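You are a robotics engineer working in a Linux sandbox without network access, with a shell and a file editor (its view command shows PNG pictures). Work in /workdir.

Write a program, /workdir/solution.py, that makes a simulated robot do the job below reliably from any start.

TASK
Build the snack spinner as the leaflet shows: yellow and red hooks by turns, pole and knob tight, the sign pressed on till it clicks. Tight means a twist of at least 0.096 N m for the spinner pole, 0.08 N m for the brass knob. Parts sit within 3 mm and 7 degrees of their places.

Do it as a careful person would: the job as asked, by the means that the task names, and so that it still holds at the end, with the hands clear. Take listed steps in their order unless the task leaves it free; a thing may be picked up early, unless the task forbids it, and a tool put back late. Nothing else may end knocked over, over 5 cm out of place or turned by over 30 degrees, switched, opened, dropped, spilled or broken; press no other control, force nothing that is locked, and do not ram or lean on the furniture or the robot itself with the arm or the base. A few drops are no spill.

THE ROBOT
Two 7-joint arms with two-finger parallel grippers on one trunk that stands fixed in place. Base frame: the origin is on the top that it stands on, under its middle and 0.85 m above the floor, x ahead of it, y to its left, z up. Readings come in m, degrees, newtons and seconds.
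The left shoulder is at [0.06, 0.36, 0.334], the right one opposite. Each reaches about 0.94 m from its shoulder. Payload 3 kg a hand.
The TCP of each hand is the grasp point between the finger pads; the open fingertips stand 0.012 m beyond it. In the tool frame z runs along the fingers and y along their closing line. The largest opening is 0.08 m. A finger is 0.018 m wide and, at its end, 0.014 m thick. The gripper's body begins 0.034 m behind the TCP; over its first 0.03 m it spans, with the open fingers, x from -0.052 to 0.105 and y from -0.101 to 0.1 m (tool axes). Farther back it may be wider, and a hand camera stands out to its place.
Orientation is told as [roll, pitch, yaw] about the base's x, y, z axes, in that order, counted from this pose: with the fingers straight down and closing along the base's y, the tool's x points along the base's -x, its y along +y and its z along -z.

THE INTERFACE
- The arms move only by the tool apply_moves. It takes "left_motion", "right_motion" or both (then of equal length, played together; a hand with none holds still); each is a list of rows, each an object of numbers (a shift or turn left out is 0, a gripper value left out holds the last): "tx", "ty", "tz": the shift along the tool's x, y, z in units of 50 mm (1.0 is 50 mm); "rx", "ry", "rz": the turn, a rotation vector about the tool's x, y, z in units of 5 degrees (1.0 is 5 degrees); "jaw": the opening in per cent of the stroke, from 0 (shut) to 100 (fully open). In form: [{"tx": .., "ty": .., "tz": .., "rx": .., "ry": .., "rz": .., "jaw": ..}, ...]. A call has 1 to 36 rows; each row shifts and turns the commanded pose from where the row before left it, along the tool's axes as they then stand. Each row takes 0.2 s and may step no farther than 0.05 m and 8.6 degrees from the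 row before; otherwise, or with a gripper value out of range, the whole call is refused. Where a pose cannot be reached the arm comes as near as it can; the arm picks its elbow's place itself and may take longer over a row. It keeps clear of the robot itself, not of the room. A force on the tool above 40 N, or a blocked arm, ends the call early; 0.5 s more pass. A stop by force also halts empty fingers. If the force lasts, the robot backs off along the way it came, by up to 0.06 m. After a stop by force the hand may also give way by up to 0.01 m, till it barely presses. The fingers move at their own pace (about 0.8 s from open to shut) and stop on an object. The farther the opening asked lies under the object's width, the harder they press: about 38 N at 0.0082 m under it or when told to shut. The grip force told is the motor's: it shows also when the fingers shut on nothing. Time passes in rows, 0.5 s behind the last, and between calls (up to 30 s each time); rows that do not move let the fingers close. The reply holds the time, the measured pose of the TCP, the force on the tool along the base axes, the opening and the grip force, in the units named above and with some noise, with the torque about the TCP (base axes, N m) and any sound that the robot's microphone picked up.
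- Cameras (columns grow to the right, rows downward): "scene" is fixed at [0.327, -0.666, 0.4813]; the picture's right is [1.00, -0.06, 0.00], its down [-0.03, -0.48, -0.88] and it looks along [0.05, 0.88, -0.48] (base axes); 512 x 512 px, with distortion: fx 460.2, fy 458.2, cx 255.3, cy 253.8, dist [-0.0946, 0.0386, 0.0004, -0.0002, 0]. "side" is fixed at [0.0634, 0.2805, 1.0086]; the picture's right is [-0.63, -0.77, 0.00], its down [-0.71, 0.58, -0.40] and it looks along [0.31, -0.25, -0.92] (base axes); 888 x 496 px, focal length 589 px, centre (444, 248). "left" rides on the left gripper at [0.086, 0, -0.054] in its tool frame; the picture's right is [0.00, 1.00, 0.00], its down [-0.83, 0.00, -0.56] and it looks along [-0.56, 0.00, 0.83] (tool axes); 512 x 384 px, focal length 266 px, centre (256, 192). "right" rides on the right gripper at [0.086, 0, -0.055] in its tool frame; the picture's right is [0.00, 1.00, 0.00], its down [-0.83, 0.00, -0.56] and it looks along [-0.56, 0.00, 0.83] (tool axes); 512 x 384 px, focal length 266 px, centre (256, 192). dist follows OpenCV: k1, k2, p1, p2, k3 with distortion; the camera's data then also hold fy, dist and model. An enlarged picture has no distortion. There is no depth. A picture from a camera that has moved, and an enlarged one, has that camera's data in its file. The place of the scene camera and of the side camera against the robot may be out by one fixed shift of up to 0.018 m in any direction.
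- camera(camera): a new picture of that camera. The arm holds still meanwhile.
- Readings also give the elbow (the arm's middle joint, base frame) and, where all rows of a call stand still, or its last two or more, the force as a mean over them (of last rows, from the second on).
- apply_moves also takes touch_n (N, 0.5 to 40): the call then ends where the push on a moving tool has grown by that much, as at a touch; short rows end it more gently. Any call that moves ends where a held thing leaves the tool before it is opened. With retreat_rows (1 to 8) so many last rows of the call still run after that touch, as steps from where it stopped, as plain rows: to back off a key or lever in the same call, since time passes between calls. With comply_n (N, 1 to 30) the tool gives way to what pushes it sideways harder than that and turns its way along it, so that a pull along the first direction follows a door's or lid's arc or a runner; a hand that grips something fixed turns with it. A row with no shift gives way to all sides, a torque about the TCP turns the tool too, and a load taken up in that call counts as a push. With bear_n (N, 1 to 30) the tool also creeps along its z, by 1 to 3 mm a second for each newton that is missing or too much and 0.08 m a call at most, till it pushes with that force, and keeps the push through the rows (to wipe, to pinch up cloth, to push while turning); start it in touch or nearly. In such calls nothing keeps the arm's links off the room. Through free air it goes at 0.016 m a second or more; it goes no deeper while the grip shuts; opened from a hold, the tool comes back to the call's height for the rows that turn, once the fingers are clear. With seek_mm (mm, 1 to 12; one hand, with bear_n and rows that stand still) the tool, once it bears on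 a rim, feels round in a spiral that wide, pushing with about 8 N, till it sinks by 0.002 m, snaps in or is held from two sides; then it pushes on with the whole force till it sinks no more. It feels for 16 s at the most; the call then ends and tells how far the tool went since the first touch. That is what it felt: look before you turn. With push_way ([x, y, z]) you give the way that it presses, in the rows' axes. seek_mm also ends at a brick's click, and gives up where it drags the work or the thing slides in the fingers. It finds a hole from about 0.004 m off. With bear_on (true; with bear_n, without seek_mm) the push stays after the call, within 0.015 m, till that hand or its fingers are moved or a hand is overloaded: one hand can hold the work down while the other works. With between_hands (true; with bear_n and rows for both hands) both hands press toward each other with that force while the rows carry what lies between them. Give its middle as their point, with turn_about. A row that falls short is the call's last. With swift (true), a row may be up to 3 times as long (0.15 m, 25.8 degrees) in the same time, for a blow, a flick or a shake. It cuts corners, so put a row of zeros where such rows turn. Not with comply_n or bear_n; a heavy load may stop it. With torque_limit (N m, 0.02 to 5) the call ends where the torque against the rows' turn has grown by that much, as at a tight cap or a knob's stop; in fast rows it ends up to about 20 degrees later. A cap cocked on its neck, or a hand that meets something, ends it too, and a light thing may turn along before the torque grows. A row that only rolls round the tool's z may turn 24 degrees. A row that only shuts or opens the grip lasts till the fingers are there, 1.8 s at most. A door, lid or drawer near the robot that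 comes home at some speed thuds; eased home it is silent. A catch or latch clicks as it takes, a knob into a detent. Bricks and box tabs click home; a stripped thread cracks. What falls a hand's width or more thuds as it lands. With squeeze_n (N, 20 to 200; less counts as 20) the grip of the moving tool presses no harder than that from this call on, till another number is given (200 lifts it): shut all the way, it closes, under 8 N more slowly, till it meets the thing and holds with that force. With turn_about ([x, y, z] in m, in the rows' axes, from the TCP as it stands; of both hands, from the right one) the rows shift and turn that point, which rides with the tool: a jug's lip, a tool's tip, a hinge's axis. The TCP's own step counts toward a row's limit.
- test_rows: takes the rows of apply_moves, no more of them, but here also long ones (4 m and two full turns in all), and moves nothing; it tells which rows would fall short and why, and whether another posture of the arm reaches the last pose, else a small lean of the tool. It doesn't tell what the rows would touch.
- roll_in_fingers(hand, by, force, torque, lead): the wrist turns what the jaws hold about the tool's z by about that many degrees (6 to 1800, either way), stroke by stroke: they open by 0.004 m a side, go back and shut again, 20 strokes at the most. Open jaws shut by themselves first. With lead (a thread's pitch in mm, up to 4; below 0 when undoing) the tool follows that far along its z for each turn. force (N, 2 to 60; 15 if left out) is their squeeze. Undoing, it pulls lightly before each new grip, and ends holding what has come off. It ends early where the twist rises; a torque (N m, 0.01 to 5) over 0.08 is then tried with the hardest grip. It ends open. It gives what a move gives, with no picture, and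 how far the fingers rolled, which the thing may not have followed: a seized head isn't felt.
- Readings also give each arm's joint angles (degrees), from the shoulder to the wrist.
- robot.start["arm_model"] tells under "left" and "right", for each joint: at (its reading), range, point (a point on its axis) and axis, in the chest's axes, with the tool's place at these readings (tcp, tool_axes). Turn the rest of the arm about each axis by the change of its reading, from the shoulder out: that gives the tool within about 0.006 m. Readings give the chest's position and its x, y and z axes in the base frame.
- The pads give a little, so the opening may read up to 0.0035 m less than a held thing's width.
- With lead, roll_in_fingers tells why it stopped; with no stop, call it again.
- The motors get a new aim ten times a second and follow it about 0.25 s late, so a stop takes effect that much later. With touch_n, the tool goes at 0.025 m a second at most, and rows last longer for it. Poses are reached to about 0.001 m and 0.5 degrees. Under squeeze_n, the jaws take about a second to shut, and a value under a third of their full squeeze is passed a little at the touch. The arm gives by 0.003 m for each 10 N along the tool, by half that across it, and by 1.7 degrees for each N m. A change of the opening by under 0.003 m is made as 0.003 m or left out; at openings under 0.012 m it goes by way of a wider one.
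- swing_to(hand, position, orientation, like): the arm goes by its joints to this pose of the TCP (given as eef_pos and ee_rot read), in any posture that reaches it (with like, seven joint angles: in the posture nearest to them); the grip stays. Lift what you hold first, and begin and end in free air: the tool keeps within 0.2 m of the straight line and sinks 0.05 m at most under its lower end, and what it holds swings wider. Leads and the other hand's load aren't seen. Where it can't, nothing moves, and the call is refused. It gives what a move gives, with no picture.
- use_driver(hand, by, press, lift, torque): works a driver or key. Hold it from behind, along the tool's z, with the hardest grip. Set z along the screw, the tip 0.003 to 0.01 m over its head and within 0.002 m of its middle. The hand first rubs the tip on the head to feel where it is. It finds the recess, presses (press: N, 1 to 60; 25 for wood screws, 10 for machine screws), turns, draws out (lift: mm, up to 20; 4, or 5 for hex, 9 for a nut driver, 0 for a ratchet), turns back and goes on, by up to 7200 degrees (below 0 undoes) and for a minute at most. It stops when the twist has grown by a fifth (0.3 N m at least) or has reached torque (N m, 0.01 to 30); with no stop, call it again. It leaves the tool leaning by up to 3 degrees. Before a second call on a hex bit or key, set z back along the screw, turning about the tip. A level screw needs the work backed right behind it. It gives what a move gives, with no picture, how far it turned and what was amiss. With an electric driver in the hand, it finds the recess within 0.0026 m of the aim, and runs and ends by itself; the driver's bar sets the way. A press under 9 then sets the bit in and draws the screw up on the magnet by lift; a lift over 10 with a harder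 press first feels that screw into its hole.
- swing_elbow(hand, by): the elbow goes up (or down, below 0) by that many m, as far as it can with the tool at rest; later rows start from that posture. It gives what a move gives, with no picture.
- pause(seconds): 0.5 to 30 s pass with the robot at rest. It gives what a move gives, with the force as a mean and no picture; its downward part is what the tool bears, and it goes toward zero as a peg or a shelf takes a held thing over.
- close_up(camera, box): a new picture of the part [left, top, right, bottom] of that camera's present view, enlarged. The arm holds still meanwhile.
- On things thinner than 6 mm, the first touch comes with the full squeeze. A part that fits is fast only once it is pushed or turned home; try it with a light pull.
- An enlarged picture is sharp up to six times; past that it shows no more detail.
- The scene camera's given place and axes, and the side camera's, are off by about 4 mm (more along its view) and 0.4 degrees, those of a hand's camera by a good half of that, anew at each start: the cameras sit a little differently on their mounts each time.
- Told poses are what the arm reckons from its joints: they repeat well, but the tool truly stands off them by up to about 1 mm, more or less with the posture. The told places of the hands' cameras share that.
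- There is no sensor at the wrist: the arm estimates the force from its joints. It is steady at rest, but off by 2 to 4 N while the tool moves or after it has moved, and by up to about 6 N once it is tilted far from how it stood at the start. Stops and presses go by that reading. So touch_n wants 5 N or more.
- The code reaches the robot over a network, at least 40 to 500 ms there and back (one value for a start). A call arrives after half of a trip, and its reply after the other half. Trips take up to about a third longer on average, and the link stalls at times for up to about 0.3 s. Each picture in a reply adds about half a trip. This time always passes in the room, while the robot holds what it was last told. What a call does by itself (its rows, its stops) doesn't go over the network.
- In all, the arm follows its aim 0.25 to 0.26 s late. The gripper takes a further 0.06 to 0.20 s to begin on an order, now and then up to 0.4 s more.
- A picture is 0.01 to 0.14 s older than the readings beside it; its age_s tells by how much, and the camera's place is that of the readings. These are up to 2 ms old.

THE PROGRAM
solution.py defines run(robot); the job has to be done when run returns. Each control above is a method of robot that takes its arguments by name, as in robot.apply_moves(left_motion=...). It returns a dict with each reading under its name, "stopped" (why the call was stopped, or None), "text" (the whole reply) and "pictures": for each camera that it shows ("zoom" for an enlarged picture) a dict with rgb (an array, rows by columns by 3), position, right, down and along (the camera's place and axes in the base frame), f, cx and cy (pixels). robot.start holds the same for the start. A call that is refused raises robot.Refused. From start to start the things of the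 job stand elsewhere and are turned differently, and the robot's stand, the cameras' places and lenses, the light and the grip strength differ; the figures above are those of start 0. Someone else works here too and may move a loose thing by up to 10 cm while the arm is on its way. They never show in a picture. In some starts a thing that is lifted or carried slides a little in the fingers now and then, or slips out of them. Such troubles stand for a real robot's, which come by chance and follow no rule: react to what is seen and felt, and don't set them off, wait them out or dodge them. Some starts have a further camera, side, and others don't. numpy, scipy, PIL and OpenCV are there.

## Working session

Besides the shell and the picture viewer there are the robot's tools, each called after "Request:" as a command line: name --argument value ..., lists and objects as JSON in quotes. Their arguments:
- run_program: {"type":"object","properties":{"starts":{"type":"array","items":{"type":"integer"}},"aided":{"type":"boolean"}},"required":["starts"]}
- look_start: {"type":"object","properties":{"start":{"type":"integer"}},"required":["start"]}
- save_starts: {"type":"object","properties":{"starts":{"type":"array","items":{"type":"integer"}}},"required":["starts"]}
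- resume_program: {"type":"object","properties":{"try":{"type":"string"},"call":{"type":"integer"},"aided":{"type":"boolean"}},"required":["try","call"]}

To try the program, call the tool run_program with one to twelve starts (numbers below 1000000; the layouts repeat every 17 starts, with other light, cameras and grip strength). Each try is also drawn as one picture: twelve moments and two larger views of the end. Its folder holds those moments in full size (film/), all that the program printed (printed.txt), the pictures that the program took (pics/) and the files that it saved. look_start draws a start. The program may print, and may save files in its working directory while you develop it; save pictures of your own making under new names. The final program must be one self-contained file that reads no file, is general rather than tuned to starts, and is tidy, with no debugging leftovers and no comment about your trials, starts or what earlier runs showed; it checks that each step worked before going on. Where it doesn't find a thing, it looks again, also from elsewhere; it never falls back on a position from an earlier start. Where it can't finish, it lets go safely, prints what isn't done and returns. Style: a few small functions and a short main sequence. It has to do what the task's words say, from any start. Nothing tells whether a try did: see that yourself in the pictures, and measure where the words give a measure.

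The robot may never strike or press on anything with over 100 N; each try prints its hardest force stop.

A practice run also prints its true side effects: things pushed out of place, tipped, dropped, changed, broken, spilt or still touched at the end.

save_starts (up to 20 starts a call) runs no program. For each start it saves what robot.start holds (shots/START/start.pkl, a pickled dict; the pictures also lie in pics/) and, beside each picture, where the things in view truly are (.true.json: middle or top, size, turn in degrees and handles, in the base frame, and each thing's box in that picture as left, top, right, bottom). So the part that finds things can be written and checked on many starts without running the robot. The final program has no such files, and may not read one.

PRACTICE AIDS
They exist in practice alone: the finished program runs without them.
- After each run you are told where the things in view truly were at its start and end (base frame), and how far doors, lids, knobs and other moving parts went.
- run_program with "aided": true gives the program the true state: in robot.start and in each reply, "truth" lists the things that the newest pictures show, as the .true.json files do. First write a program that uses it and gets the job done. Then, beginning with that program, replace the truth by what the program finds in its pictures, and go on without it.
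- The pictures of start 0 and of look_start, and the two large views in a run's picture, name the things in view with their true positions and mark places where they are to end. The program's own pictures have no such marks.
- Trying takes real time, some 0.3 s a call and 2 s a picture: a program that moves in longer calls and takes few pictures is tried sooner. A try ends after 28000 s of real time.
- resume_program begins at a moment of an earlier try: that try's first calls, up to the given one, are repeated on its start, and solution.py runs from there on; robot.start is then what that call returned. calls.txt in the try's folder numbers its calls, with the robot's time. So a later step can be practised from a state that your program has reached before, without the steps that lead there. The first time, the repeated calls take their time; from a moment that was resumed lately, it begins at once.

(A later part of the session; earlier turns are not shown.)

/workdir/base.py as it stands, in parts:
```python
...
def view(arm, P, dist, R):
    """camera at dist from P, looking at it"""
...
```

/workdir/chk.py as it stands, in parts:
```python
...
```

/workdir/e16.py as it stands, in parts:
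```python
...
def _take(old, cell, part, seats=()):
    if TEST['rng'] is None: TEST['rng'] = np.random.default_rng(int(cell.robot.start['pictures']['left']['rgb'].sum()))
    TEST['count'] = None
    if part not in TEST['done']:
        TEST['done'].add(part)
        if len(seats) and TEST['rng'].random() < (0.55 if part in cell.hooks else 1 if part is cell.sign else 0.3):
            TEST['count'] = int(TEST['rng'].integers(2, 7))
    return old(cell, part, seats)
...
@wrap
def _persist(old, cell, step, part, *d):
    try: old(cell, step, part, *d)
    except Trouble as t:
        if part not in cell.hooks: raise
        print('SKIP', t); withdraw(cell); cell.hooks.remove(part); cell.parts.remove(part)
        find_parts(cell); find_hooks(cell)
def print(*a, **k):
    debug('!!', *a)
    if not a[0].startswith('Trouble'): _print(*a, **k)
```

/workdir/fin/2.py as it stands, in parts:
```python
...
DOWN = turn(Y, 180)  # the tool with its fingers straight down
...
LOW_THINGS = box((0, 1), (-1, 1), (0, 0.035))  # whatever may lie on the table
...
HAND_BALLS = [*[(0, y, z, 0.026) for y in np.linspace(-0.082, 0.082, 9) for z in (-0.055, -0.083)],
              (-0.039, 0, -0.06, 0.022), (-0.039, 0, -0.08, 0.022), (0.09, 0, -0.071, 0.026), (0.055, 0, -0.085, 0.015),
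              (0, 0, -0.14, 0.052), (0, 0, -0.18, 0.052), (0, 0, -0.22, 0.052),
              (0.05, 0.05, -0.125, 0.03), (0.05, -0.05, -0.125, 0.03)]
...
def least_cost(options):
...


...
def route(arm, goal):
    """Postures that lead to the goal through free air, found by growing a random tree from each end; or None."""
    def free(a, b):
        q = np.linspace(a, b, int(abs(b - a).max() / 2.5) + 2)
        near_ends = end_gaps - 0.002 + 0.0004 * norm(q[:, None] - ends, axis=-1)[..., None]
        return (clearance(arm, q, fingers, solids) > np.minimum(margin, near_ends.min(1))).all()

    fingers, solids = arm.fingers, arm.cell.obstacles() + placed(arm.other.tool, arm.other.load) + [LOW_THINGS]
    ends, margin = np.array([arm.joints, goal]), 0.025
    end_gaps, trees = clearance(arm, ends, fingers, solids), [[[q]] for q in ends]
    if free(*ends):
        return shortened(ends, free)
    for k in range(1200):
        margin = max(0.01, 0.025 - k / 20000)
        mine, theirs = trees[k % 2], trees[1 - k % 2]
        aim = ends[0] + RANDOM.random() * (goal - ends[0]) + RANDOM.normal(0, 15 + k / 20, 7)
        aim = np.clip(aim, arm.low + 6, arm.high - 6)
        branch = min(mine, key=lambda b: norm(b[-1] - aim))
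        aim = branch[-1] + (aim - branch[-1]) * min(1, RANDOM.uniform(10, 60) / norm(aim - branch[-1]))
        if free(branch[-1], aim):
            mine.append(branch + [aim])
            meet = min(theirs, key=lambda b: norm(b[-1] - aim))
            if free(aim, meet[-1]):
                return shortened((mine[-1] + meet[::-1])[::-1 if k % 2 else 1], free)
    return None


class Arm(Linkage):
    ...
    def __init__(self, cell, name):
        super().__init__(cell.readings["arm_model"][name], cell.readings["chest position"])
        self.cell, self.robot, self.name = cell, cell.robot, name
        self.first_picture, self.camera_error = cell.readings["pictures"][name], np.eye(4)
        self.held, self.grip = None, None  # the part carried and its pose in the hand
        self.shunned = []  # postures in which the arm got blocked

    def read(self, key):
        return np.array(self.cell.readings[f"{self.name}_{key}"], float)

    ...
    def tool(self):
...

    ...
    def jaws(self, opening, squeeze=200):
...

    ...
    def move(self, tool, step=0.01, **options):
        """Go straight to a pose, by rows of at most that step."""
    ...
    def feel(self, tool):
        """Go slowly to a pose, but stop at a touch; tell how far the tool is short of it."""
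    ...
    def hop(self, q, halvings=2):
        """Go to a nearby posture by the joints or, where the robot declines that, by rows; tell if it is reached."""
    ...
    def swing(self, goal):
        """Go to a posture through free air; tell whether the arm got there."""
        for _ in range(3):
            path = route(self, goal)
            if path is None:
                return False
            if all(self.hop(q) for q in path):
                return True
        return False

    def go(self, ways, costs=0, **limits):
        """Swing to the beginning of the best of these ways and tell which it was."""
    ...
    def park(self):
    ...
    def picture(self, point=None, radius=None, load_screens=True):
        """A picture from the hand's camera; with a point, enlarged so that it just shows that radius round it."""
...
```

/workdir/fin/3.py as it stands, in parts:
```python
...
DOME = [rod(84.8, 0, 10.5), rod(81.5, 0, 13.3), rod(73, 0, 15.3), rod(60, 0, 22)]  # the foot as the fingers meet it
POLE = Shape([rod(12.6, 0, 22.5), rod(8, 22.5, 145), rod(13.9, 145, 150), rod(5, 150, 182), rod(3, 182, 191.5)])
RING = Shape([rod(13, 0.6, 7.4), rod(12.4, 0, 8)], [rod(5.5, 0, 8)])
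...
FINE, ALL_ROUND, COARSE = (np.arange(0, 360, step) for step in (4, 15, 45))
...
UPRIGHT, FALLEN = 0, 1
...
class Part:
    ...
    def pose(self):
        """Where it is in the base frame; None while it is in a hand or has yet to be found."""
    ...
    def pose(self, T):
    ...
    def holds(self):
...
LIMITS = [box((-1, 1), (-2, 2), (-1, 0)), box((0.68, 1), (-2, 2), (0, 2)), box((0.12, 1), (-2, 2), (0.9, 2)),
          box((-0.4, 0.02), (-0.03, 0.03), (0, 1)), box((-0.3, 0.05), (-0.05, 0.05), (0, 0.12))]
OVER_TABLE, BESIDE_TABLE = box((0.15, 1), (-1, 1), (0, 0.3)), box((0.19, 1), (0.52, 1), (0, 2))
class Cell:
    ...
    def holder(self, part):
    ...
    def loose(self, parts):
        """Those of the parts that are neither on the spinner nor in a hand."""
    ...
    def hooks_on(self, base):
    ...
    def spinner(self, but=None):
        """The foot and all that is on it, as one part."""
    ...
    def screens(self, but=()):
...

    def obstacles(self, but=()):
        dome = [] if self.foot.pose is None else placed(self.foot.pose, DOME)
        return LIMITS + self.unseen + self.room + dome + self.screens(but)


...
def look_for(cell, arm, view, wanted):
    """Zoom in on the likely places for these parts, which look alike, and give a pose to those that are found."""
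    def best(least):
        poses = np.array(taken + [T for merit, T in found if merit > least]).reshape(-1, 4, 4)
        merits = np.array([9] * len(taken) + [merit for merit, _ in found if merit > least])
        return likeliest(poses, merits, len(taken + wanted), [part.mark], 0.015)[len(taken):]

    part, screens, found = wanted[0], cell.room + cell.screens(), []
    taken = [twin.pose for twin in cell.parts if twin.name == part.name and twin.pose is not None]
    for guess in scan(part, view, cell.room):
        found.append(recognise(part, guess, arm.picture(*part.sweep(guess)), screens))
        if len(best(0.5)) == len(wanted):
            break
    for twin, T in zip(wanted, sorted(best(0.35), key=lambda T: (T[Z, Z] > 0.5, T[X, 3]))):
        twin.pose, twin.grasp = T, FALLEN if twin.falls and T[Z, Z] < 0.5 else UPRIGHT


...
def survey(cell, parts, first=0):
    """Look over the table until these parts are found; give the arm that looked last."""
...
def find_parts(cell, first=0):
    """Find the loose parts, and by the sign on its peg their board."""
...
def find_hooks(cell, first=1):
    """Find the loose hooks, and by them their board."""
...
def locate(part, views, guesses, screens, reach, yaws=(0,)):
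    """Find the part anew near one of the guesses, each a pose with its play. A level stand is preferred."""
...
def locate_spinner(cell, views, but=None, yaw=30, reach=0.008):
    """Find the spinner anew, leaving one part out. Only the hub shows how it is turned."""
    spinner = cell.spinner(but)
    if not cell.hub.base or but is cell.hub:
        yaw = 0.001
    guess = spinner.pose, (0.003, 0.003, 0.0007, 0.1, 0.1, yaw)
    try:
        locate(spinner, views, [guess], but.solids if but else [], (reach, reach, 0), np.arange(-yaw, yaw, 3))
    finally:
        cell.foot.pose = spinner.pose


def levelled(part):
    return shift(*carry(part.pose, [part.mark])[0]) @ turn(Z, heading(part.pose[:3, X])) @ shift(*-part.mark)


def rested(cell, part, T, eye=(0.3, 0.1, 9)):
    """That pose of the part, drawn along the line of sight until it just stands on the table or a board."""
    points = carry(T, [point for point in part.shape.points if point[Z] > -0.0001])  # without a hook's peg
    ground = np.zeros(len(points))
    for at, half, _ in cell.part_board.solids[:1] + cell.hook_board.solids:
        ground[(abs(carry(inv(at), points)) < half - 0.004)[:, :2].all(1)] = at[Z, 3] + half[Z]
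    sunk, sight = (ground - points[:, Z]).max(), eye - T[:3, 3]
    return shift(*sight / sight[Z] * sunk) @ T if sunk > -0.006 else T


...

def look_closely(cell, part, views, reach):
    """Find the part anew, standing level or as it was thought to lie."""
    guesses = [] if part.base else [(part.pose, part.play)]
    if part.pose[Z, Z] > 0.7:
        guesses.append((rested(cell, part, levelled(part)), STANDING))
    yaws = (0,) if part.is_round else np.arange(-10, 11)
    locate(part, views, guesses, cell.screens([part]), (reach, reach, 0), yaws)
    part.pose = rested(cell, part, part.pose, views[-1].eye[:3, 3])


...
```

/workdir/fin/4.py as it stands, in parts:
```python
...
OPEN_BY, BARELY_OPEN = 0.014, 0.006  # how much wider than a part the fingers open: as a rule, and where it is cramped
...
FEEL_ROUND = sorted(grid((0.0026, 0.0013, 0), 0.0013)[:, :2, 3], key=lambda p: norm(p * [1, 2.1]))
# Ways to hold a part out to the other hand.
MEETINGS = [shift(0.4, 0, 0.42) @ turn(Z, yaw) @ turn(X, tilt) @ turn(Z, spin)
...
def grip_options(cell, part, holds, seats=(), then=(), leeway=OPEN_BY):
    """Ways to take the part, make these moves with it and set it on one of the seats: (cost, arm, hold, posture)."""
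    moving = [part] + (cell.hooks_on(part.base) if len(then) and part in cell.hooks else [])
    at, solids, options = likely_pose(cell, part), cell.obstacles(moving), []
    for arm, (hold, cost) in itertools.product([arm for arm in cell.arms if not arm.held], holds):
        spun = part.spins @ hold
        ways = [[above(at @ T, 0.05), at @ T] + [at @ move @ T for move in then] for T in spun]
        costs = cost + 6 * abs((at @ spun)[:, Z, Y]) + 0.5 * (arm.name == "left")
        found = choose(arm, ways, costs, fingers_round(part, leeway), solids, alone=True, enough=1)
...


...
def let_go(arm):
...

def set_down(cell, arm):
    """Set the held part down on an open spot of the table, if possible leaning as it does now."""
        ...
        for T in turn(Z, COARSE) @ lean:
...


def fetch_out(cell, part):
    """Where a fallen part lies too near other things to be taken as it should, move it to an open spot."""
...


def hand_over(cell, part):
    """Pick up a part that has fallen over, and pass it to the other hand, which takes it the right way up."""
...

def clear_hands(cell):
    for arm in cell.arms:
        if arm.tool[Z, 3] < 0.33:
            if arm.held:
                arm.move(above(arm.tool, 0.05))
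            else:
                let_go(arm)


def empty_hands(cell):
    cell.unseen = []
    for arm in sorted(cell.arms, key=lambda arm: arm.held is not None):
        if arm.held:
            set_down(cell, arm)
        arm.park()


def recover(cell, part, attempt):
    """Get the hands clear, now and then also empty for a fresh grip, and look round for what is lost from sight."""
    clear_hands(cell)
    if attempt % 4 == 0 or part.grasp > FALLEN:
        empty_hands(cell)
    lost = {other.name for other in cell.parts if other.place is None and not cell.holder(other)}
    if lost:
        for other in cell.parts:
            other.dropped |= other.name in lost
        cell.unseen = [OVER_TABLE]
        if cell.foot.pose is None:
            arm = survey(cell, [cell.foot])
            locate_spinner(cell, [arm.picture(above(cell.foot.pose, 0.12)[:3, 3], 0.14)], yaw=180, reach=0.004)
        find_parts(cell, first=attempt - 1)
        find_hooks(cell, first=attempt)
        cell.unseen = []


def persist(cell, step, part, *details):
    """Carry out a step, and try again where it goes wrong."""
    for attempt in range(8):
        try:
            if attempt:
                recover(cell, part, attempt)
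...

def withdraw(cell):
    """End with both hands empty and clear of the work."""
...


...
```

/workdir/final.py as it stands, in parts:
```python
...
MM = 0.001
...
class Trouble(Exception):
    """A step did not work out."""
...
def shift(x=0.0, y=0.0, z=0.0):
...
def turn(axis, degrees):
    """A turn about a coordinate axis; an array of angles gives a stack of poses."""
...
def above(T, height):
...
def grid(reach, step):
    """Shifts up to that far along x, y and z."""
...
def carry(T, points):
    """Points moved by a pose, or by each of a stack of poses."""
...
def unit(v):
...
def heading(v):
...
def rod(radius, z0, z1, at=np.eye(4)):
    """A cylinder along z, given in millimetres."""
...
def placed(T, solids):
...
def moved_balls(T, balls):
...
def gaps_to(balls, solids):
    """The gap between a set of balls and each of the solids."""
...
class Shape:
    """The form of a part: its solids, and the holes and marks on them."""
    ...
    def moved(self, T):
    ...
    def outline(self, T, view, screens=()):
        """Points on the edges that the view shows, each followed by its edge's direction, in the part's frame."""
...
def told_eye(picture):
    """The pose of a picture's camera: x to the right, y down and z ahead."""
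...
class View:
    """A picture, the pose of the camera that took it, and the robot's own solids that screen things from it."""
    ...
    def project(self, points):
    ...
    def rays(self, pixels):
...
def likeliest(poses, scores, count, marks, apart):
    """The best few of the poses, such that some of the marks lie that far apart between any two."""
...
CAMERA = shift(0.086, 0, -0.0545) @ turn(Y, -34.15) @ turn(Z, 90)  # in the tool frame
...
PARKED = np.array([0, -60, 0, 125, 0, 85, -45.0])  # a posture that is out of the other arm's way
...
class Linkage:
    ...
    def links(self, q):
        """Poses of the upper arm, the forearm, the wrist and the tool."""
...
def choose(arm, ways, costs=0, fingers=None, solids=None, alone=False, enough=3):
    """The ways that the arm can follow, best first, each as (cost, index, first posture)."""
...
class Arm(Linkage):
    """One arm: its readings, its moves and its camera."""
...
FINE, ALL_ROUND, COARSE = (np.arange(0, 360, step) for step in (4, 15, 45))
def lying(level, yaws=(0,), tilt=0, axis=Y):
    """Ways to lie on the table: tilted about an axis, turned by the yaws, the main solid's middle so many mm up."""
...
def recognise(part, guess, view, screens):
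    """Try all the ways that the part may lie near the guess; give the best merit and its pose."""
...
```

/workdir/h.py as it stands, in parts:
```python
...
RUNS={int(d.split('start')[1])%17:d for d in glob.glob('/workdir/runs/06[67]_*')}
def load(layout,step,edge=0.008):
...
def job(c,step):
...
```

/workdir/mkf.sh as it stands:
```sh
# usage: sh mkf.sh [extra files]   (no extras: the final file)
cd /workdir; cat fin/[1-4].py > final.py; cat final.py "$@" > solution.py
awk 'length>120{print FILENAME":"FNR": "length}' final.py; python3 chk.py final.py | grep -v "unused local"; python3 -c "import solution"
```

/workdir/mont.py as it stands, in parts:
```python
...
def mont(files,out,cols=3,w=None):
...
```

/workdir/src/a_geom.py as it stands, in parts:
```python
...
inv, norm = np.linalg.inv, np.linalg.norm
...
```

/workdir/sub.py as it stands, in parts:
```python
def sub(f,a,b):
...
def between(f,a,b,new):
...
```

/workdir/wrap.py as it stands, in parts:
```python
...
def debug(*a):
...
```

```bash
cd /workdir && cat > h9.py <<'E'
from h import *
import json
def pic(f):
    j=json.load(open(f[:-4]+'.json')); j['rgb']=cv2.imread(f)[:,:,::-1].copy(); return View(j,told_eye(j),[])
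c=load(0,0)
CASES=[('113',1598,(266,167),c.hooks[0]),('113',1598,(247,221),c.hooks[0]),('107',1373,(269,205),c.hooks[0]),('104',2046,(260,168),c.sign),('112',1732,(224,267),c.hooks[0]),('112',1732,(82,114),c.hooks[0])]
ims=[]
for s,n,px,p in CASES:
    v=pic(f'keep073/{s}/{n}_left.png'); r=v.rays(np.array(px)); P=v.eye[:3,3]+r*(0.022-v.eye[2,3])/r[2]
    print(s,P*1000); p.dropped=True; done=0; last=None
    for f in sorted(glob.glob(f'keep073/{s}/*_zoom.png'),key=lambda f:int(f.split('/')[-1].split('_')[0])):
        if int(f.split('/')[-1].split('_')[0])<n-150: continue
        z=pic(f)
        if norm(z.project(P)-z.size/2)>60 or (last is not None and norm(z.eye-last)<0.01): continue
        last=z.eye; out=[]
        for levels in ([12],[5,25],[9]):
            if p is c.sign: falls=[T for l in levels for T in lying(l,FINE,95,X)]
            else: falls=[T for l in levels for t in (90,-90) for T in lying(l,FINE,t,X)]
            p.falls=[T@shift(*-p.mark) for T in falls]
            t=time.time(); res=[]
            for l in levels:
                Q=z.eye[:3,3]+(P-z.eye[:3,3])*(l*MM-z.eye[2,3])/(P[2]-z.eye[2,3])
                res.append(recognise(p,shift(*Q[:2])@p.falls[0],z,[]))
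            m,T=max(res,key=lambda x:x[0])
            out.append('%.2f z%.0f'%(m,carry(T,[p.mark])[0,2]*1000))
        im=z.rgb[:,:,::-1].copy()
        for u in z.project(carry(T,p.shape.outline(T,z)[:,:3])): cv2.circle(im,tuple(int(x) for x in u),1,(255,0,255),-1)
        ims.append(im)
        print('  ',f,z.eye[:3,3].round(2),out,flush=True); done+=1
        if done==4: break
from mont import mont
mont(ims,'m.png',4,384)
E
time python3 h9.py
```

```text
113 [323.3   317.944  22.   ]
   keep073/113/1494_zoom.png [0.3  0.3  0.48] ['0.45 z14', '0.60 z24', '0.43 z10']
   keep073/113/1514_zoom.png [0.2  0.05 0.58] ['0.58 z12', '0.58 z24', '0.57 z9']
   keep073/113/1561_zoom.png [0.2  0.15 0.58] ['0.53 z14', '0.58 z25', '0.50 z12']
   keep073/113/1612_zoom.png [0.2  0.05 0.58] ['0.56 z12', '0.56 z25', '0.56 z9']
113 [418.343 284.555  22.   ]
   keep073/113/1496_zoom.png [0.3  0.3  0.48] ['0.42 z14', '0.43 z24', '0.38 z11']
   keep073/113/1516_zoom.png [0.2  0.05 0.58] ['0.63 z12', '0.60 z7', '0.62 z9']
   keep073/113/1562_zoom.png [0.2  0.15 0.58] ['0.49 z13', '0.42 z6', '0.46 z10']
   keep073/113/1614_zoom.png [0.2  0.05 0.58] ['0.64 z13', '0.66 z25', '0.63 z10']
107 [387.484 322.003  22.   ]
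   keep073/107/1227_zoom.png [0.2  0.05 0.58] ['0.34 z13', '0.43 z25', '0.33 z10']
   keep073/107/1267_zoom.png [0.2  0.15 0.58] ['0.42 z13', '0.51 z26', '0.40 z9']
   keep073/107/1304_zoom.png [0.3  0.3  0.48] ['0.41 z14', '0.49 z27', '0.37 z10']
104 [322.73  308.684  22.   ]
   keep073/104/1901_zoom.png [0.3  0.3  0.48] ['0.55 z22', '0.61 z24', '0.54 z21']
   keep073/104/1940_zoom.png [0.2  0.15 0.58] ['0.46 z15', '0.55 z25', '0.42 z13']
   keep073/104/1973_zoom.png [0.3  0.3  0.48] ['0.54 z21', '0.61 z24', '0.49 z20']
   keep073/104/2020_zoom.png [0.2  0.15 0.58] ['0.45 z16', '0.54 z24', '0.47 z13']
112 [502.087 242.095  22.   ]
112 [233.507   9.043  22.   ]
   keep073/112/1698_zoom.png [0.32 0.12 0.39] ['0.10 z32', '0.14 z30', '0.13 z27']
   keep073/112/1745_zoom.png [0.2  0.05 0.58] ['0.38 z11', '0.32 z24', '0.41 z9']
   keep073/112/1758_zoom.png [0.12 0.02 0.1 ] ['0.10 z27', '0.22 z6', '0.11 z28']
   keep073/112/1768_zoom.png [0.12 0.02 0.1 ] ['0.05 z29', '0.10 z25', '0.07 z29']
real	3m19.185s
user	3m18.687s
sys	0m0.472s
```

View /workdir/m.png

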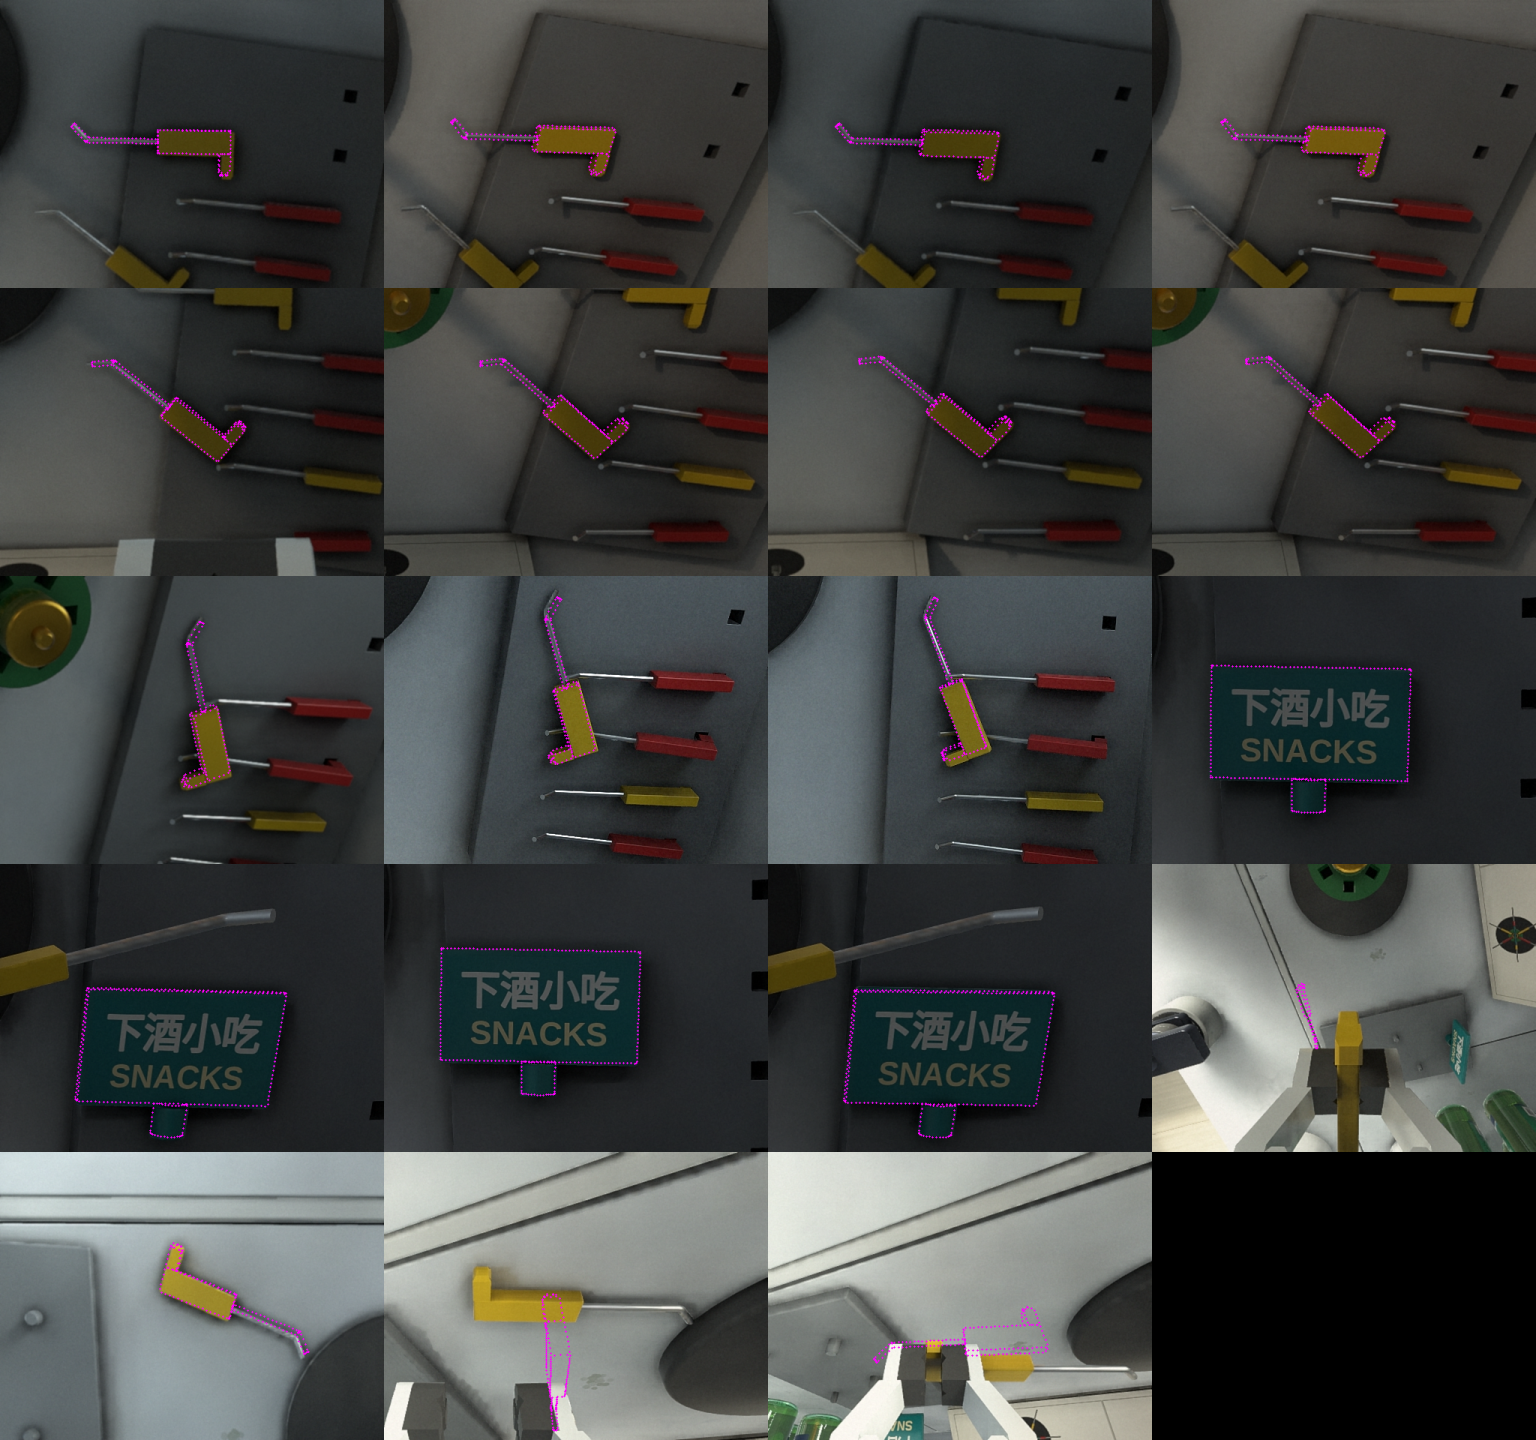

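```bash
cd /workdir && cp -r fin old/fin_073 && cat sub.py && for s in 108 110; do grep -A3 "DROP" runs/073_start$s/log.txt | tail -4 | cut -c1-150; grep "seen" runs/073_start$s/log.txt | tail -22 | grep -v hook; grep "locate spinner " runs/073_start$s/log.txt | tail -1 | cut -c1-80;  done; for s in 109 112 116; do echo $s; grep "locate spinner " runs/073_start$s/log.txt | tail -1 | cut -c1-80; grep "seen sign\|locate sign" runs/073_start$s/log.txt | tail -2; done
```

```text
def sub(f,a,b):
    s=open(f).read(); assert s.count(a)==1,(f,a,s.count(a)); open(f,'w').write(s.replace(a,b))
def between(f,a,b,new):
    s=open(f).read(); i=s.index(a); j=s.index(b,i); open(f,'w').write(s[:i]+new+s[j:])
DROP bearing ring [368.  85. 257.]
  event apply_moves ['thud'] right t=338 [370.7  83.4 272.9] F [ 1.4  0.2 -0.3] w 32.2 g 0.2 | None
!! Trouble at the bearing ring: the bearing ring slipped out of the fingers.
  seen hub 1.16 [321. -70.  19.] k33
  seen spinner foot 0.73 [325. 110.  18.] k1
  seen hub 1.16 [321. -70.  19.] k2
  seen sign 0.73 [ 442. -148.   38.] k3
  seen brass knob 0.81 [ 248. -217.   22.] k4
  seen spinner pole 0.52 [ 382. -195.  105.] k5
  seen bearing ring 0.72 [ 231. -132.   10.] k6
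  seen hub 1.16 [321. -70.  19.] k33
  seen sign 0.76 [ 442. -149.   37.] k34
  seen brass knob 0.81 [ 250. -218.   22.] k35
  seen bearing ring 0.64 [369.  86.  17.] k36
  locate spinner pole [0.66] [325.02 109.96  20.86] [ 0.03  0.04 -1.82] [-0.3  0
DROP brass knob [341. 178. 257.]
  event apply_moves ['thud'] right t=580 [345.9 174.6 273.5] F [ 0.1 -2.5  0.2] w 33.3 g 0.1 | None
!! Trouble at the brass knob: the brass knob slipped out of the fingers.
  seen sign 0.84 [455. -98.  37.] k81
  seen hub 1.15 [360. -27.  21.] k16
  seen sign 0.84 [456. -97.  37.] k17
  seen brass knob 0.61 [277. -74.  21.] k18
  seen spinner pole 0.52 [ 391. -139.  103.] k19
  seen bearing ring 0.76 [ 231. -116.   11.] k20
  seen sign 0.84 [455. -98.  37.] k81
  seen brass knob 0.65 [172. 309.  18.] k82
  locate spinner [0.72] [362.39 165.6    0.61] [0.07 0.07 0.16] [-0. -0.  0.] k7
109
  locate spinner [0.62] [257.31 218.06  -0.21] [-0.32  0.09  0.36] [ 0. -0. -0.]
  seen sign 0.33 [336. 228.  10.] k232
  seen sign 0.39 [341. 233.  10.] k233
112
  locate spinner [0.52] [331.13 143.85   0.11] [ 0.36 -0.13  0.05] [ 0.   0.  -1
  seen sign 0.32 [397. 158.  40.] k266
  seen sign 0.41 [417. 150.   8.] k267
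116
  locate spinner [0.55] [300.37  98.91  -0.39] [-0.79 -0.28  0.01] [ 0.  -0.  -0
  locate sign [0.56 0.55] [ 421.63 -180.6     9.9 ] [ 0.1  -0.4  -0.11] [ 0.  -0.   0.2] k257
  seen sign 0.42 [254. 231.   8.] k259
```

```bash
cd /workdir && cat > ed.py <<'E'
from sub import *
f='fin/2.py'
sub(f,'''    fingers, solids = arm.fingers, arm.cell.obstacles() + placed(arm.other.tool, arm.other.load) + [LOW_THINGS]
    ends, margin = np.array([arm.joints, goal]), 0.025
''','''    solids = arm.cell.obstacles() + arm.cell.crown() + placed(arm.other.tool, arm.other.load) + [LOW_THINGS]
    fingers, ends, margin = arm.fingers, np.array([arm.joints, goal]), 0.025
''')
sub(f,'''        self.shunned = []  # postures in which the arm got blocked
''','''        self.shunned = []  # postures in which the arm got blocked
        self.headroom = 0  # the height at which its last swing ended: up to there, the way back is known to be free
''')
sub(f,'''        for _ in range(3):
            path = route(self, goal)
            if path is None:
                return False
            if all(self.hop(q) for q in path):
                return True
''','''        self.headroom = 0
        for _ in range(3):
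            path = route(self, goal)
            if path is None:
                return False
            if all(self.hop(q) for q in path):
                self.headroom = self.tool[Z, 3]
                return True
''')
f='fin/3.py'
sub(f,'''    def obstacles(self, but=()):
        dome = [] if self.foot.pose is None else placed(self.foot.pose, DOME)
        return LIMITS + self.unseen + self.room + dome + self.screens(but)
''','''    def dome(self):
        return [] if self.foot.pose is None else placed(self.foot.pose, DOME)

    def crown(self):
        return placed(self.foot.pose, CROWN) if self.dome() and self.hooks_on(self.foot) else []

    def obstacles(self, but=()):
        return LIMITS + self.unseen + self.room + self.dome() + self.screens(but)
''')
sub(f,'''POLE = Shape(''','''CROWN = [rod(126, 196, 224)]  # the space that the hung hooks sweep when the hub turns
POLE = Shape(''')
sub(f,'''    part, screens, found = wanted[0], cell.room + cell.screens(), []
''','''    part, screens, found = wanted[0], cell.room + cell.screens([cell.part_board, cell.hook_board]), []
''')
sub(f,'''        twin.pose, twin.grasp = T, FALLEN if twin.falls and T[Z, Z] < 0.5 else UPRIGHT
''','''        twin.pose, twin.grasp = T, UPRIGHT
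        if twin.falls and T[Z, Z] < 0.5:
            twin.pose, twin.grasp = rested(cell, twin, T, view.eye[:3, 3], cell.dome(), 0.02), FALLEN
''')
between(f,'def rested(','def look_closely','''def rested(cell, part, T, eye=(0.3, 0.1, 9), dome=(), most=0.006):
    """That pose of the part, drawn along the line of sight (down by so much at most) until it rests on something."""
    points = carry(T, [point for point in part.shape.points if point[Z] > -0.0001])  # without a hook's peg
    ground = np.zeros(len(points))
    for at, half, is_round in *dome, *cell.part_board.solids[:1], *cell.hook_board.solids:
        out = norm(carry(inv(at), points)[:, :2] / (half[:2] - 0.004 * (not is_round)), 2 if is_round else np.inf, 1)
        ground[out < 1] = at[Z, 3] + half[Z]
    sunk, sight = (ground - points[:, Z]).max(), eye - T[:3, 3]
    return shift(*sight / sight[Z] * sunk) @ T if sunk > -most else T


def likely_pose(cell, part):
    """The part's pose, with a slight tilt and a small error of height taken out."""
    T = levelled(part) if part.pose[Z, Z] > 0.98 else part.pose
    return rested(cell, part, T, dome=() if part.base else cell.dome())


''')
sub(f,'''def levelled(part):''','''def find_spinner(cell):
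    """Find the spinner, however far it has been pushed or its hub turned."""
    arm = survey(cell, [cell.foot])
    locate_spinner(cell, [arm.picture(above(cell.foot.pose, 0.14)[:3, 3], 0.15)], yaw=180, reach=0.004)


def levelled(part):''')
f='fin/4.py'
sub(f,'''    at, solids, options = likely_pose(cell, part), cell.obstacles(moving), []
''','''    solids = cell.obstacles(moving) + (cell.crown() if part.grasp != UPRIGHT else [])
    at, options = likely_pose(cell, part), []
''')
sub(f,'''# Ways to hold a part out''','''SPOTS = shift(0.375, -0.05) @ grid((0.15, 0.2, 0), 0.025)  # where a part may be set down
# Ways to hold a part out''')
between(f,'def set_down(','def fetch_out','''def regrip_cost(cell, arm, tool):
    """How hard the held part would be to take again, if it were let go with the tool at that pose."""
    part, grasp = arm.held, arm.held.grasp
    arm.held, part.place, part.grasp = None, tool @ arm.grip, min(grasp, FALLEN)
    cost = least_cost(grip_options(cell, part, part.holds[:2]))
    arm.held, part.place, part.grasp = part, None, grasp
    return min(cost, 15)


def set_down(cell, arm):
    """Set the held part down on an open spot of the table, if possible leaning as it does now."""
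    solids, places = cell.obstacles() + cell.crown(), []
    for T in *turn(Z, COARSE) @ arm.tool, *turn(Z, COARSE) @ DOWN:
        points = carry(T @ arm.grip, arm.held.shape.points)
        spots = SPOTS @ shift(*-points.mean(0)[:2], -points[:, Z].min()) @ T
        room = gaps_to(moved_balls(spots, HAND_BALLS + arm.fingers), solids[1:]).min(1)
        places += likeliest(spots, room, 4, [(0, 0, 0)], 0.06)
    costs = np.repeat([0, 20], len(places) // 2) + [regrip_cost(cell, arm, T) for T in places]
    arm.feel(places[arm.go([[above(T, 0.05), above(T, 0.025)] for T in places], costs, solids=solids)])
    let_go(arm)


''')
between(f,'def clear_hands(','def withdraw','''def clear_hands(cell):
    """Draw the hands back up from the work, no higher than where they came down from."""
    for arm in cell.arms:
        rise = min(0.05, arm.headroom - arm.tool[Z, 3])
        if rise > 0.002 and arm.tool[Z, 3] < 0.33:
            if not arm.held and arm.read("grip_force") > 5:
                arm.jaws(arm.width + OPEN_BY)
            arm.move(above(arm.tool, rise))


def empty_hands(cell):
    for arm in sorted(cell.arms, key=lambda arm: arm.held is not None):
        if arm.held:
            set_down(cell, arm)
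        arm.park()


def recover(cell, part, attempt):
    """Get the hands clear, now and then also empty for a fresh grip, and look round for what may have moved."""
    clear_hands(cell)
    cell.unseen = [OVER_TABLE]
    find_spinner(cell)
    cell.unseen = []
    if attempt % 4 == 0 or part.grasp > FALLEN:
        empty_hands(cell)
    lost = {other.name for other in cell.loose(cell.parts) if other.place is None}
    if lost:
        for other in cell.parts:
            other.dropped |= other.name in lost
        cell.unseen = [OVER_TABLE]
        find_parts(cell, first=attempt - 1)
        find_hooks(cell, first=attempt)
        cell.unseen = []


def persist(cell, step, part, *details):
    """Carry out a step, and try again where it goes wrong."""
    troubles = []
    while len(troubles) < 8 and sum("not found" in trouble for trouble in troubles) < 2:
        try:
            if troubles:
                recover(cell, part, len(troubles))
            if part.grasp != UPRIGHT and not cell.holder(part):
                fetch_out(cell, part)
            if part.grasp != UPRIGHT:
                hand_over(cell, part)
            return step(cell, part, *details)
        except (Trouble, cell.robot.Refused) as trouble:
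            print(f"Trouble at the {part.name}: {trouble}.")
            troubles.append(str(trouble))
    raise Trouble(f"the {part.name} could not be fitted")


''')
E
python3 ed.py && sh mkf.sh
```

```text
[(19, 'scan'), (19, 'take'), (20, 'fit'), (20, 'line_up'), (21, '__init__'), (21, 'postures'), (22, 'hand_over'), (25, 'route')]
```

```bash
cd /workdir && cat > ed.py <<'E'
from sub import *
f='fin/3.py'
between(f,'def find_spinner(','def levelled','''def find_spinner(cell):
    """Find the spinner, however far it has been pushed or its hub turned."""
    cell.unseen = [OVER_TABLE]
    arm = survey(cell, [cell.foot])
    cell.unseen = []
    arm.go([[cell.foot.pose @ T @ shift(0.05, 0, 0.53) @ DOWN @ inv(CAMERA)] for T in turn(Z, COARSE)])
    locate_spinner(cell, [arm.picture(above(cell.foot.pose, 0.2)[:3, 3], 0.13)], yaw=180, reach=0.004)


''')
sub(f,'''    try:
        locate(spinner, views, [guess], but.solids if but else [], (reach, reach, 0), np.arange(-yaw, yaw, 3))
    finally:
        cell.foot.pose = spinner.pose
''','''    locate(spinner, views, [guess], but.solids if but else [], (reach, reach, 0), np.arange(-yaw, yaw, 3))
    cell.foot.pose = spinner.pose
''')
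f='fin/4.py'
sub(f,'''    cell.unseen = [OVER_TABLE]
    find_spinner(cell)
    cell.unseen = []
''','''    find_spinner(cell)
''')
sub(f,'''        clear_hands(cell)
        empty_hands(cell)
''','''        clear_hands(cell)
        if cell.foot.pose is not None:
            cell.unseen = []
        empty_hands(cell)
''')
E
python3 ed.py && sh mkf.sh && cat > h10.py <<'E'
# offline: set_down planning and dome grips
from h import *
def setq(A,q):
    T=A.links(np.array(q,float))[3]; r=A.cell.readings
    r[A.name+'_joint angles']=q; r[A.name+'_eef_pos']=T[:3,3]; r[A.name+'_ee_rot']=Rotation.from_matrix((T@DOWN)[:3,:3]).as_euler('xyz',degrees=True)
def swing(A,q):
    if route(A,q) is None: return False
    setq(A,q); return True
Arm.swing=swing
R={}
Arm.feel=lambda A,T: R.update(T=T)
final.let_go=lambda A:None
rng=np.random.default_rng(int(sys.argv[1]))
for L in sorted(RUNS):
    step=rng.choice([0,1,2,3,6,8,9,9,10,10,10]); c=load(L,step); p=c.hooks[step-4] if 4<=step<10 else job(c,step)[0]
    for A in c.arms: setq(A,PARKED)
    A=c.arms[rng.integers(2)]; p.base=p.place=None; p.grasp=rng.integers(2,len(p.grasps)) if len(p.grasps)>2 else 0
    k=rng.integers(len(p.holds)); hold=p.holds[k][0]; tilt=(0,15,-15,30,-30,45,-45,60)[k%8] if p.grasp else 0
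    A.held,A.grip=p,inv(hold); c.readings[A.name+'_width']=p.width
    setq(A,choose(A,[[shift(.4,.0,.45)@T@DOWN@turn(Y,tilt)] for T in turn(Z,COARSE)])[0][2])
    t=time.time()
    try:
        set_down(c,A); T=R['T']; print(L,step,p.name,A.name,p.grasp,tilt,'->',(T[:3,3]*1000).round(),'tilt %.0f'%np.degrees(np.arccos(-T[2,2])),'regrip %.1f'%regrip_cost(c,A,T),'%.0f s'%(time.time()-t),flush=True)
    except Trouble as e: print(L,step,p.name,A.name,tilt,e)
E
python3 h10.py 1 > o1.txt & python3 h10.py 2 > o2.txt; wait; cat o1.txt o2.txt
```

```text
[(19, 'scan'), (19, 'take'), (20, 'fit'), (20, 'line_up'), (21, '__init__'), (21, 'postures'), (22, 'hand_over'), (25, 'route')]
0 8 red hook left 2 0 -> [ 217. -176.   13.] tilt 0 regrip 2.1 1 s
1 10 sign right 2 45 -> [467. -25.  16.] tilt 45 regrip 1.4 2 s
2 10 sign right 2 45 -> [383. -50.  16.] tilt 45 regrip 1.4 2 s
3 6 yellow hook right 2 -45 -> [441. -17.  41.] tilt 0 regrip 15.0 1 s
4 2 hub right 0 0 -> [400. -24.  25.] tilt 0 regrip 0.4 12 s
5 9 red hook right 2 45 -> [ 240. -192.   16.] tilt 45 regrip 2.4 1 s
6 10 sign left 3 15 -> [ 531. -178.   19.] tilt 15 regrip 1.4 2 s
7 10 sign right 2 -30 -> [355.  30.  16.] tilt 30 regrip 1.4 2 s
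8 1 bearing ring right 0 0 -> [300.  50.  14.] tilt 0 regrip 1.0 16 s
9 6 yellow hook left 2 15 -> [ 502. -190.   15.] tilt 15 regrip 15.0 1 s
10 6 yellow hook right 2 45 -> [ 296. -227.   16.] tilt 45 regrip 2.3 1 s
11 2 hub left 0 0 -> [424.  26.  25.] tilt 0 regrip 0.6 12 s
12 0 spinner pole left 2 -15 -> [275. -43.  21.] tilt 15 regrip 0.8 10 s
13 3 brass knob right 0 0 -> [350.  10.  22.] tilt 0 regrip 15.0 8 s
14 1 bearing ring left 0 0 -> [229. -50.  21.] tilt 0 regrip 1.0 10 s
15 10 sign right 3 15 -> [485. -26.  19.] tilt 15 regrip 1.1 2 s
16 8 red hook left 2 45 -> [ 517. -240.   16.] tilt 45 regrip 15.0 3 s
0 10 sign right 2 -30 -> [375. -32.  16.] tilt 30 regrip 1.9 2 s
1 6 yellow hook left 2 -45 -> [ 235. -123.   32.] tilt 0 regrip 15.0 1 s
2 1 bearing ring right 0 0 -> [304. -25.  21.] tilt 0 regrip 0.8 11 s
3 10 sign left 3 -45 -> [274. -42.  20.] tilt 45 regrip 2.8 2 s
4 10 sign right 3 0 -> [ 498. -169.   18.] tilt 0 regrip 15.0 2 s
5 2 hub left 0 0 -> [225. -24.  25.] tilt 0 regrip 0.5 11 s
6 9 red hook right 2 -30 -> [ 235. -174.   16.] tilt 30 regrip 3.1 1 s
7 10 sign right 3 45 -> [380.  81.  20.] tilt 45 regrip 1.8 1 s
8 10 sign right 2 -15 -> [196. -50.  15.] tilt 15 regrip 1.1 2 s
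9 10 sign left 3 45 -> [417. -24.  20.] tilt 45 regrip 1.4 2 s
10 6 yellow hook right 2 60 -> [210.  17.  15.] tilt 60 regrip 3.5 3 s
11 2 hub right 0 0 -> [424.  26.  25.] tilt 0 regrip 0.7 12 s
12 9 red hook left 2 -30 -> [228. -45.  16.] tilt 30 regrip 3.2 1 s
13 10 sign left 3 60 -> [219.  74.  19.] tilt 60 regrip 15.0 2 s
14 3 brass knob left 0 0 -> [215. -25.  22.] tilt 0 regrip 15.0 8 s
15 2 hub right 0 0 -> [375.   1.  25.] tilt 0 regrip 0.4 10 s
16 9 red hook left 2 -30 -> [424.  11.  16.] tilt 30 regrip 4.9 1 s
```

```bash
cd /workdir && cat > ed.py <<'E'
from sub import *
f='fin/4.py'
sub(f,'''    cost = least_cost(grip_options(cell, part, part.holds[:2]))
''','''    cost = least_cost(grip_options(cell, part, part.holds))
''')
sub(f,'''    """How hard the held part would be to take again, if it were let go with the tool at that pose."""
    part, grasp = arm.held, arm.held.grasp
    arm.held, part.place, part.grasp = None, tool @ arm.grip, min(grasp, FALLEN)
''','''    """How hard it would be to take a part that is being fetched out as it should be, once it is let go there."""
    part, grasp = arm.held, arm.held.grasp
    if grasp <= FALLEN:
        return 0
    arm.held, part.place, part.grasp = None, tool @ arm.grip, FALLEN
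''')
sub(f,'room, 4, [(0, 0, 0)], 0.06)','room, 10, [(0, 0, 0)], 0.04)')
E
python3 ed.py && sh mkf.sh; python3 h10.py 1 > o1.txt & python3 h10.py 2 > o2.txt; wait; cat o1.txt o2.txt | awk '{print}' | grep -v "regrip [0-4]\."; grep -c . o1.txt o2.txt; sort -k1 o1.txt | grep -v "hook\|sign"
```

```text
[(19, 'scan'), (19, 'take'), (20, 'fit'), (20, 'line_up'), (21, '__init__'), (21, 'postures'), (22, 'hand_over'), (25, 'route')]
3 6 yellow hook right 2 -45 -> [487. -99.  41.] tilt 0 regrip 15.0 1 s
9 6 yellow hook left 2 15 -> [466.  23.  15.] tilt 15 regrip 15.0 2 s
1 6 yellow hook left 2 -45 -> [ 235. -123.   32.] tilt 0 regrip 15.0 2 s
3 10 sign left 3 -45 -> [249. -42.  20.] tilt 45 regrip 5.3 4 s
o1.txt:17
o2.txt:17
11 2 hub left 0 0 -> [449. 125.  25.] tilt 0 regrip 0.0 0 s
12 0 spinner pole left 2 -15 -> [275. -43.  21.] tilt 15 regrip 0.8 16 s
13 3 brass knob right 0 0 -> [300.  10.  22.] tilt 0 regrip 0.0 0 s
14 1 bearing ring left 0 0 -> [446. 150.  21.] tilt 0 regrip 0.0 0 s
4 2 hub right 0 0 -> [400. -24.  25.] tilt 0 regrip 0.0 0 s
8 1 bearing ring right 0 0 -> [275.  50.  14.] tilt 0 regrip 0.0 0 s
```

```bash
cd /workdir && cat > ed.py <<'E'
from sub import *
f='fin/4.py'
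between(f,'    solids, places = cell.obstacles() + cell.crown(), []','    arm.feel(places[','''    solids, places, costs = cell.obstacles() + cell.crown(), [], []
    for (lean, cost), yaw in itertools.product([(arm.tool, 0), (DOWN, 20)], turn(Z, COARSE)):
        points = carry(yaw @ lean @ arm.grip, arm.held.shape.points)
        spots = SPOTS @ shift(*-points.mean(0)[:2], -points[:, Z].min()) @ yaw @ lean
        room = gaps_to(moved_balls(spots, HAND_BALLS + arm.fingers), solids[1:]).min(1)
        for rank, T in enumerate(likeliest(spots, room, 10, [(0, 0, 0)], 0.04)):
            places.append(T)
            costs.append(cost + 0.3 * rank + regrip_cost(cell, arm, T))
''')
E
python3 ed.py && sh mkf.sh; cat > h11.py <<'E'
# coverage for parts dropped on the foot
from h import *
rng=np.random.default_rng(1)
for kind in sys.argv[1:]:
  res=[]
  for k in range(24):
    L=rng.choice(list(RUNS)); step={'hook':rng.integers(4,10),'sign':10,'ring':1,'hub':2,'knob':3}[kind]
    try: c=load(L,step)
    except FileNotFoundError: continue
    p=c.hooks[step-4] if kind=='hook' else job(c,step)[0]
    while True:
        xy=c.foot.pose[:2,3]+rng.uniform(0.035,0.085)*unit(rng.normal(0,1,2)); yaw=rng.uniform(0,360)
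        lie={'hook':lying(18,[yaw],90,X),'sign':lying(20,[yaw],95,X),'ring':lying(17),'hub':lying(25),'knob':lying(28,[yaw],90)}[kind][0]
        p.base=None; p.place=shift(*xy)@lie@shift(*-p.mark); p.grasp=int(kind in('hook','sign'))
        pts=carry(above(likely_pose(c,p),0.001),p.shape.points)
        if gaps_to(np.c_[pts,0*pts[:,0]],c.screens([p])).min()>0: break
    s=() if p.grasp else job(c,step)[1]; row=[]
    for p.grasp in ([0] if not p.grasp else range(1,len(p.grasps))): row.append(least_cost(grip_options(c,p,p.holds,s))<50)
    res.append(row)
  res=np.array(res); print(kind,res.mean(0),res.any(1).mean(),flush=True)
E
python3 h11.py ring hook hub & python3 h11.py sign knob; wait
```

```text
[(19, 'scan'), (19, 'take'), (20, 'fit'), (20, 'line_up'), (21, '__init__'), (21, 'postures'), (22, 'hand_over'), (25, 'route')]
sign [0. 0. 0.] 0.0
ring [0.708] 0.7083333333333334
knob [0.458] 0.4583333333333333
hook [0.125 0.25 ] 0.25
hub [0.958] 0.9583333333333334
```

```bash
cd /workdir && python3 - <<'E'
s=open('e16.py').read()
s=s.replace("(0.55 if part in cell.hooks else 1 if part is cell.sign else 0.3)","(0.4 if part in cell.hooks else 0.8 if part is cell.sign else 0.2)").replace("integers(2, 7)","integers(3, 6)")
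i=s.index("@wrap\ndef _persist"); j=s.index("def print(")
s=s[:i]+'''import time
T0 = time.time()
class TimeUp(BaseException): pass
@wrap
def _recognise(old, *a):
    if time.time() - T0 > 4500: raise TimeUp
    return old(*a)
@wrap
def _persist(old, *a):
    if time.time() - T0 > 4500: raise TimeUp
    debug('wall', int(time.time() - T0)); old(*a)
@wrap
def _find_spinner(old, cell):
    P = cell.foot.pose; old(cell)
    if P is not None: D = inv(P) @ cell.foot.pose; debug('RESPIN', len(cell.hooks_on(cell.foot)), bool(cell.hub.base), D[:3, 3] * 1000, heading(D[:3, 0]))
_hop = Arm.hop
def _h(s, q, *a):
    r = _hop(s, q, *a)
    if abs(s.joints - q).max() > 4: debug('  hopdev', s.name, (s.joints - q).round(), (s.tool[:3, 3] * 1000).round())
    return r
Arm.hop = _h
@wrap
def _run(old, robot):
    try: old(robot)
    except TimeUp: print('TIMEUP')
'''+s[j:]
open('e17.py','w').write(s)
E
sh mkf.sh wrap.py e17.py
```

```text
[(19, 'scan'), (19, 'take'), (20, 'fit'), (20, 'line_up'), (21, '__init__'), (21, 'postures'), (22, 'hand_over'), (25, 'route')]
```

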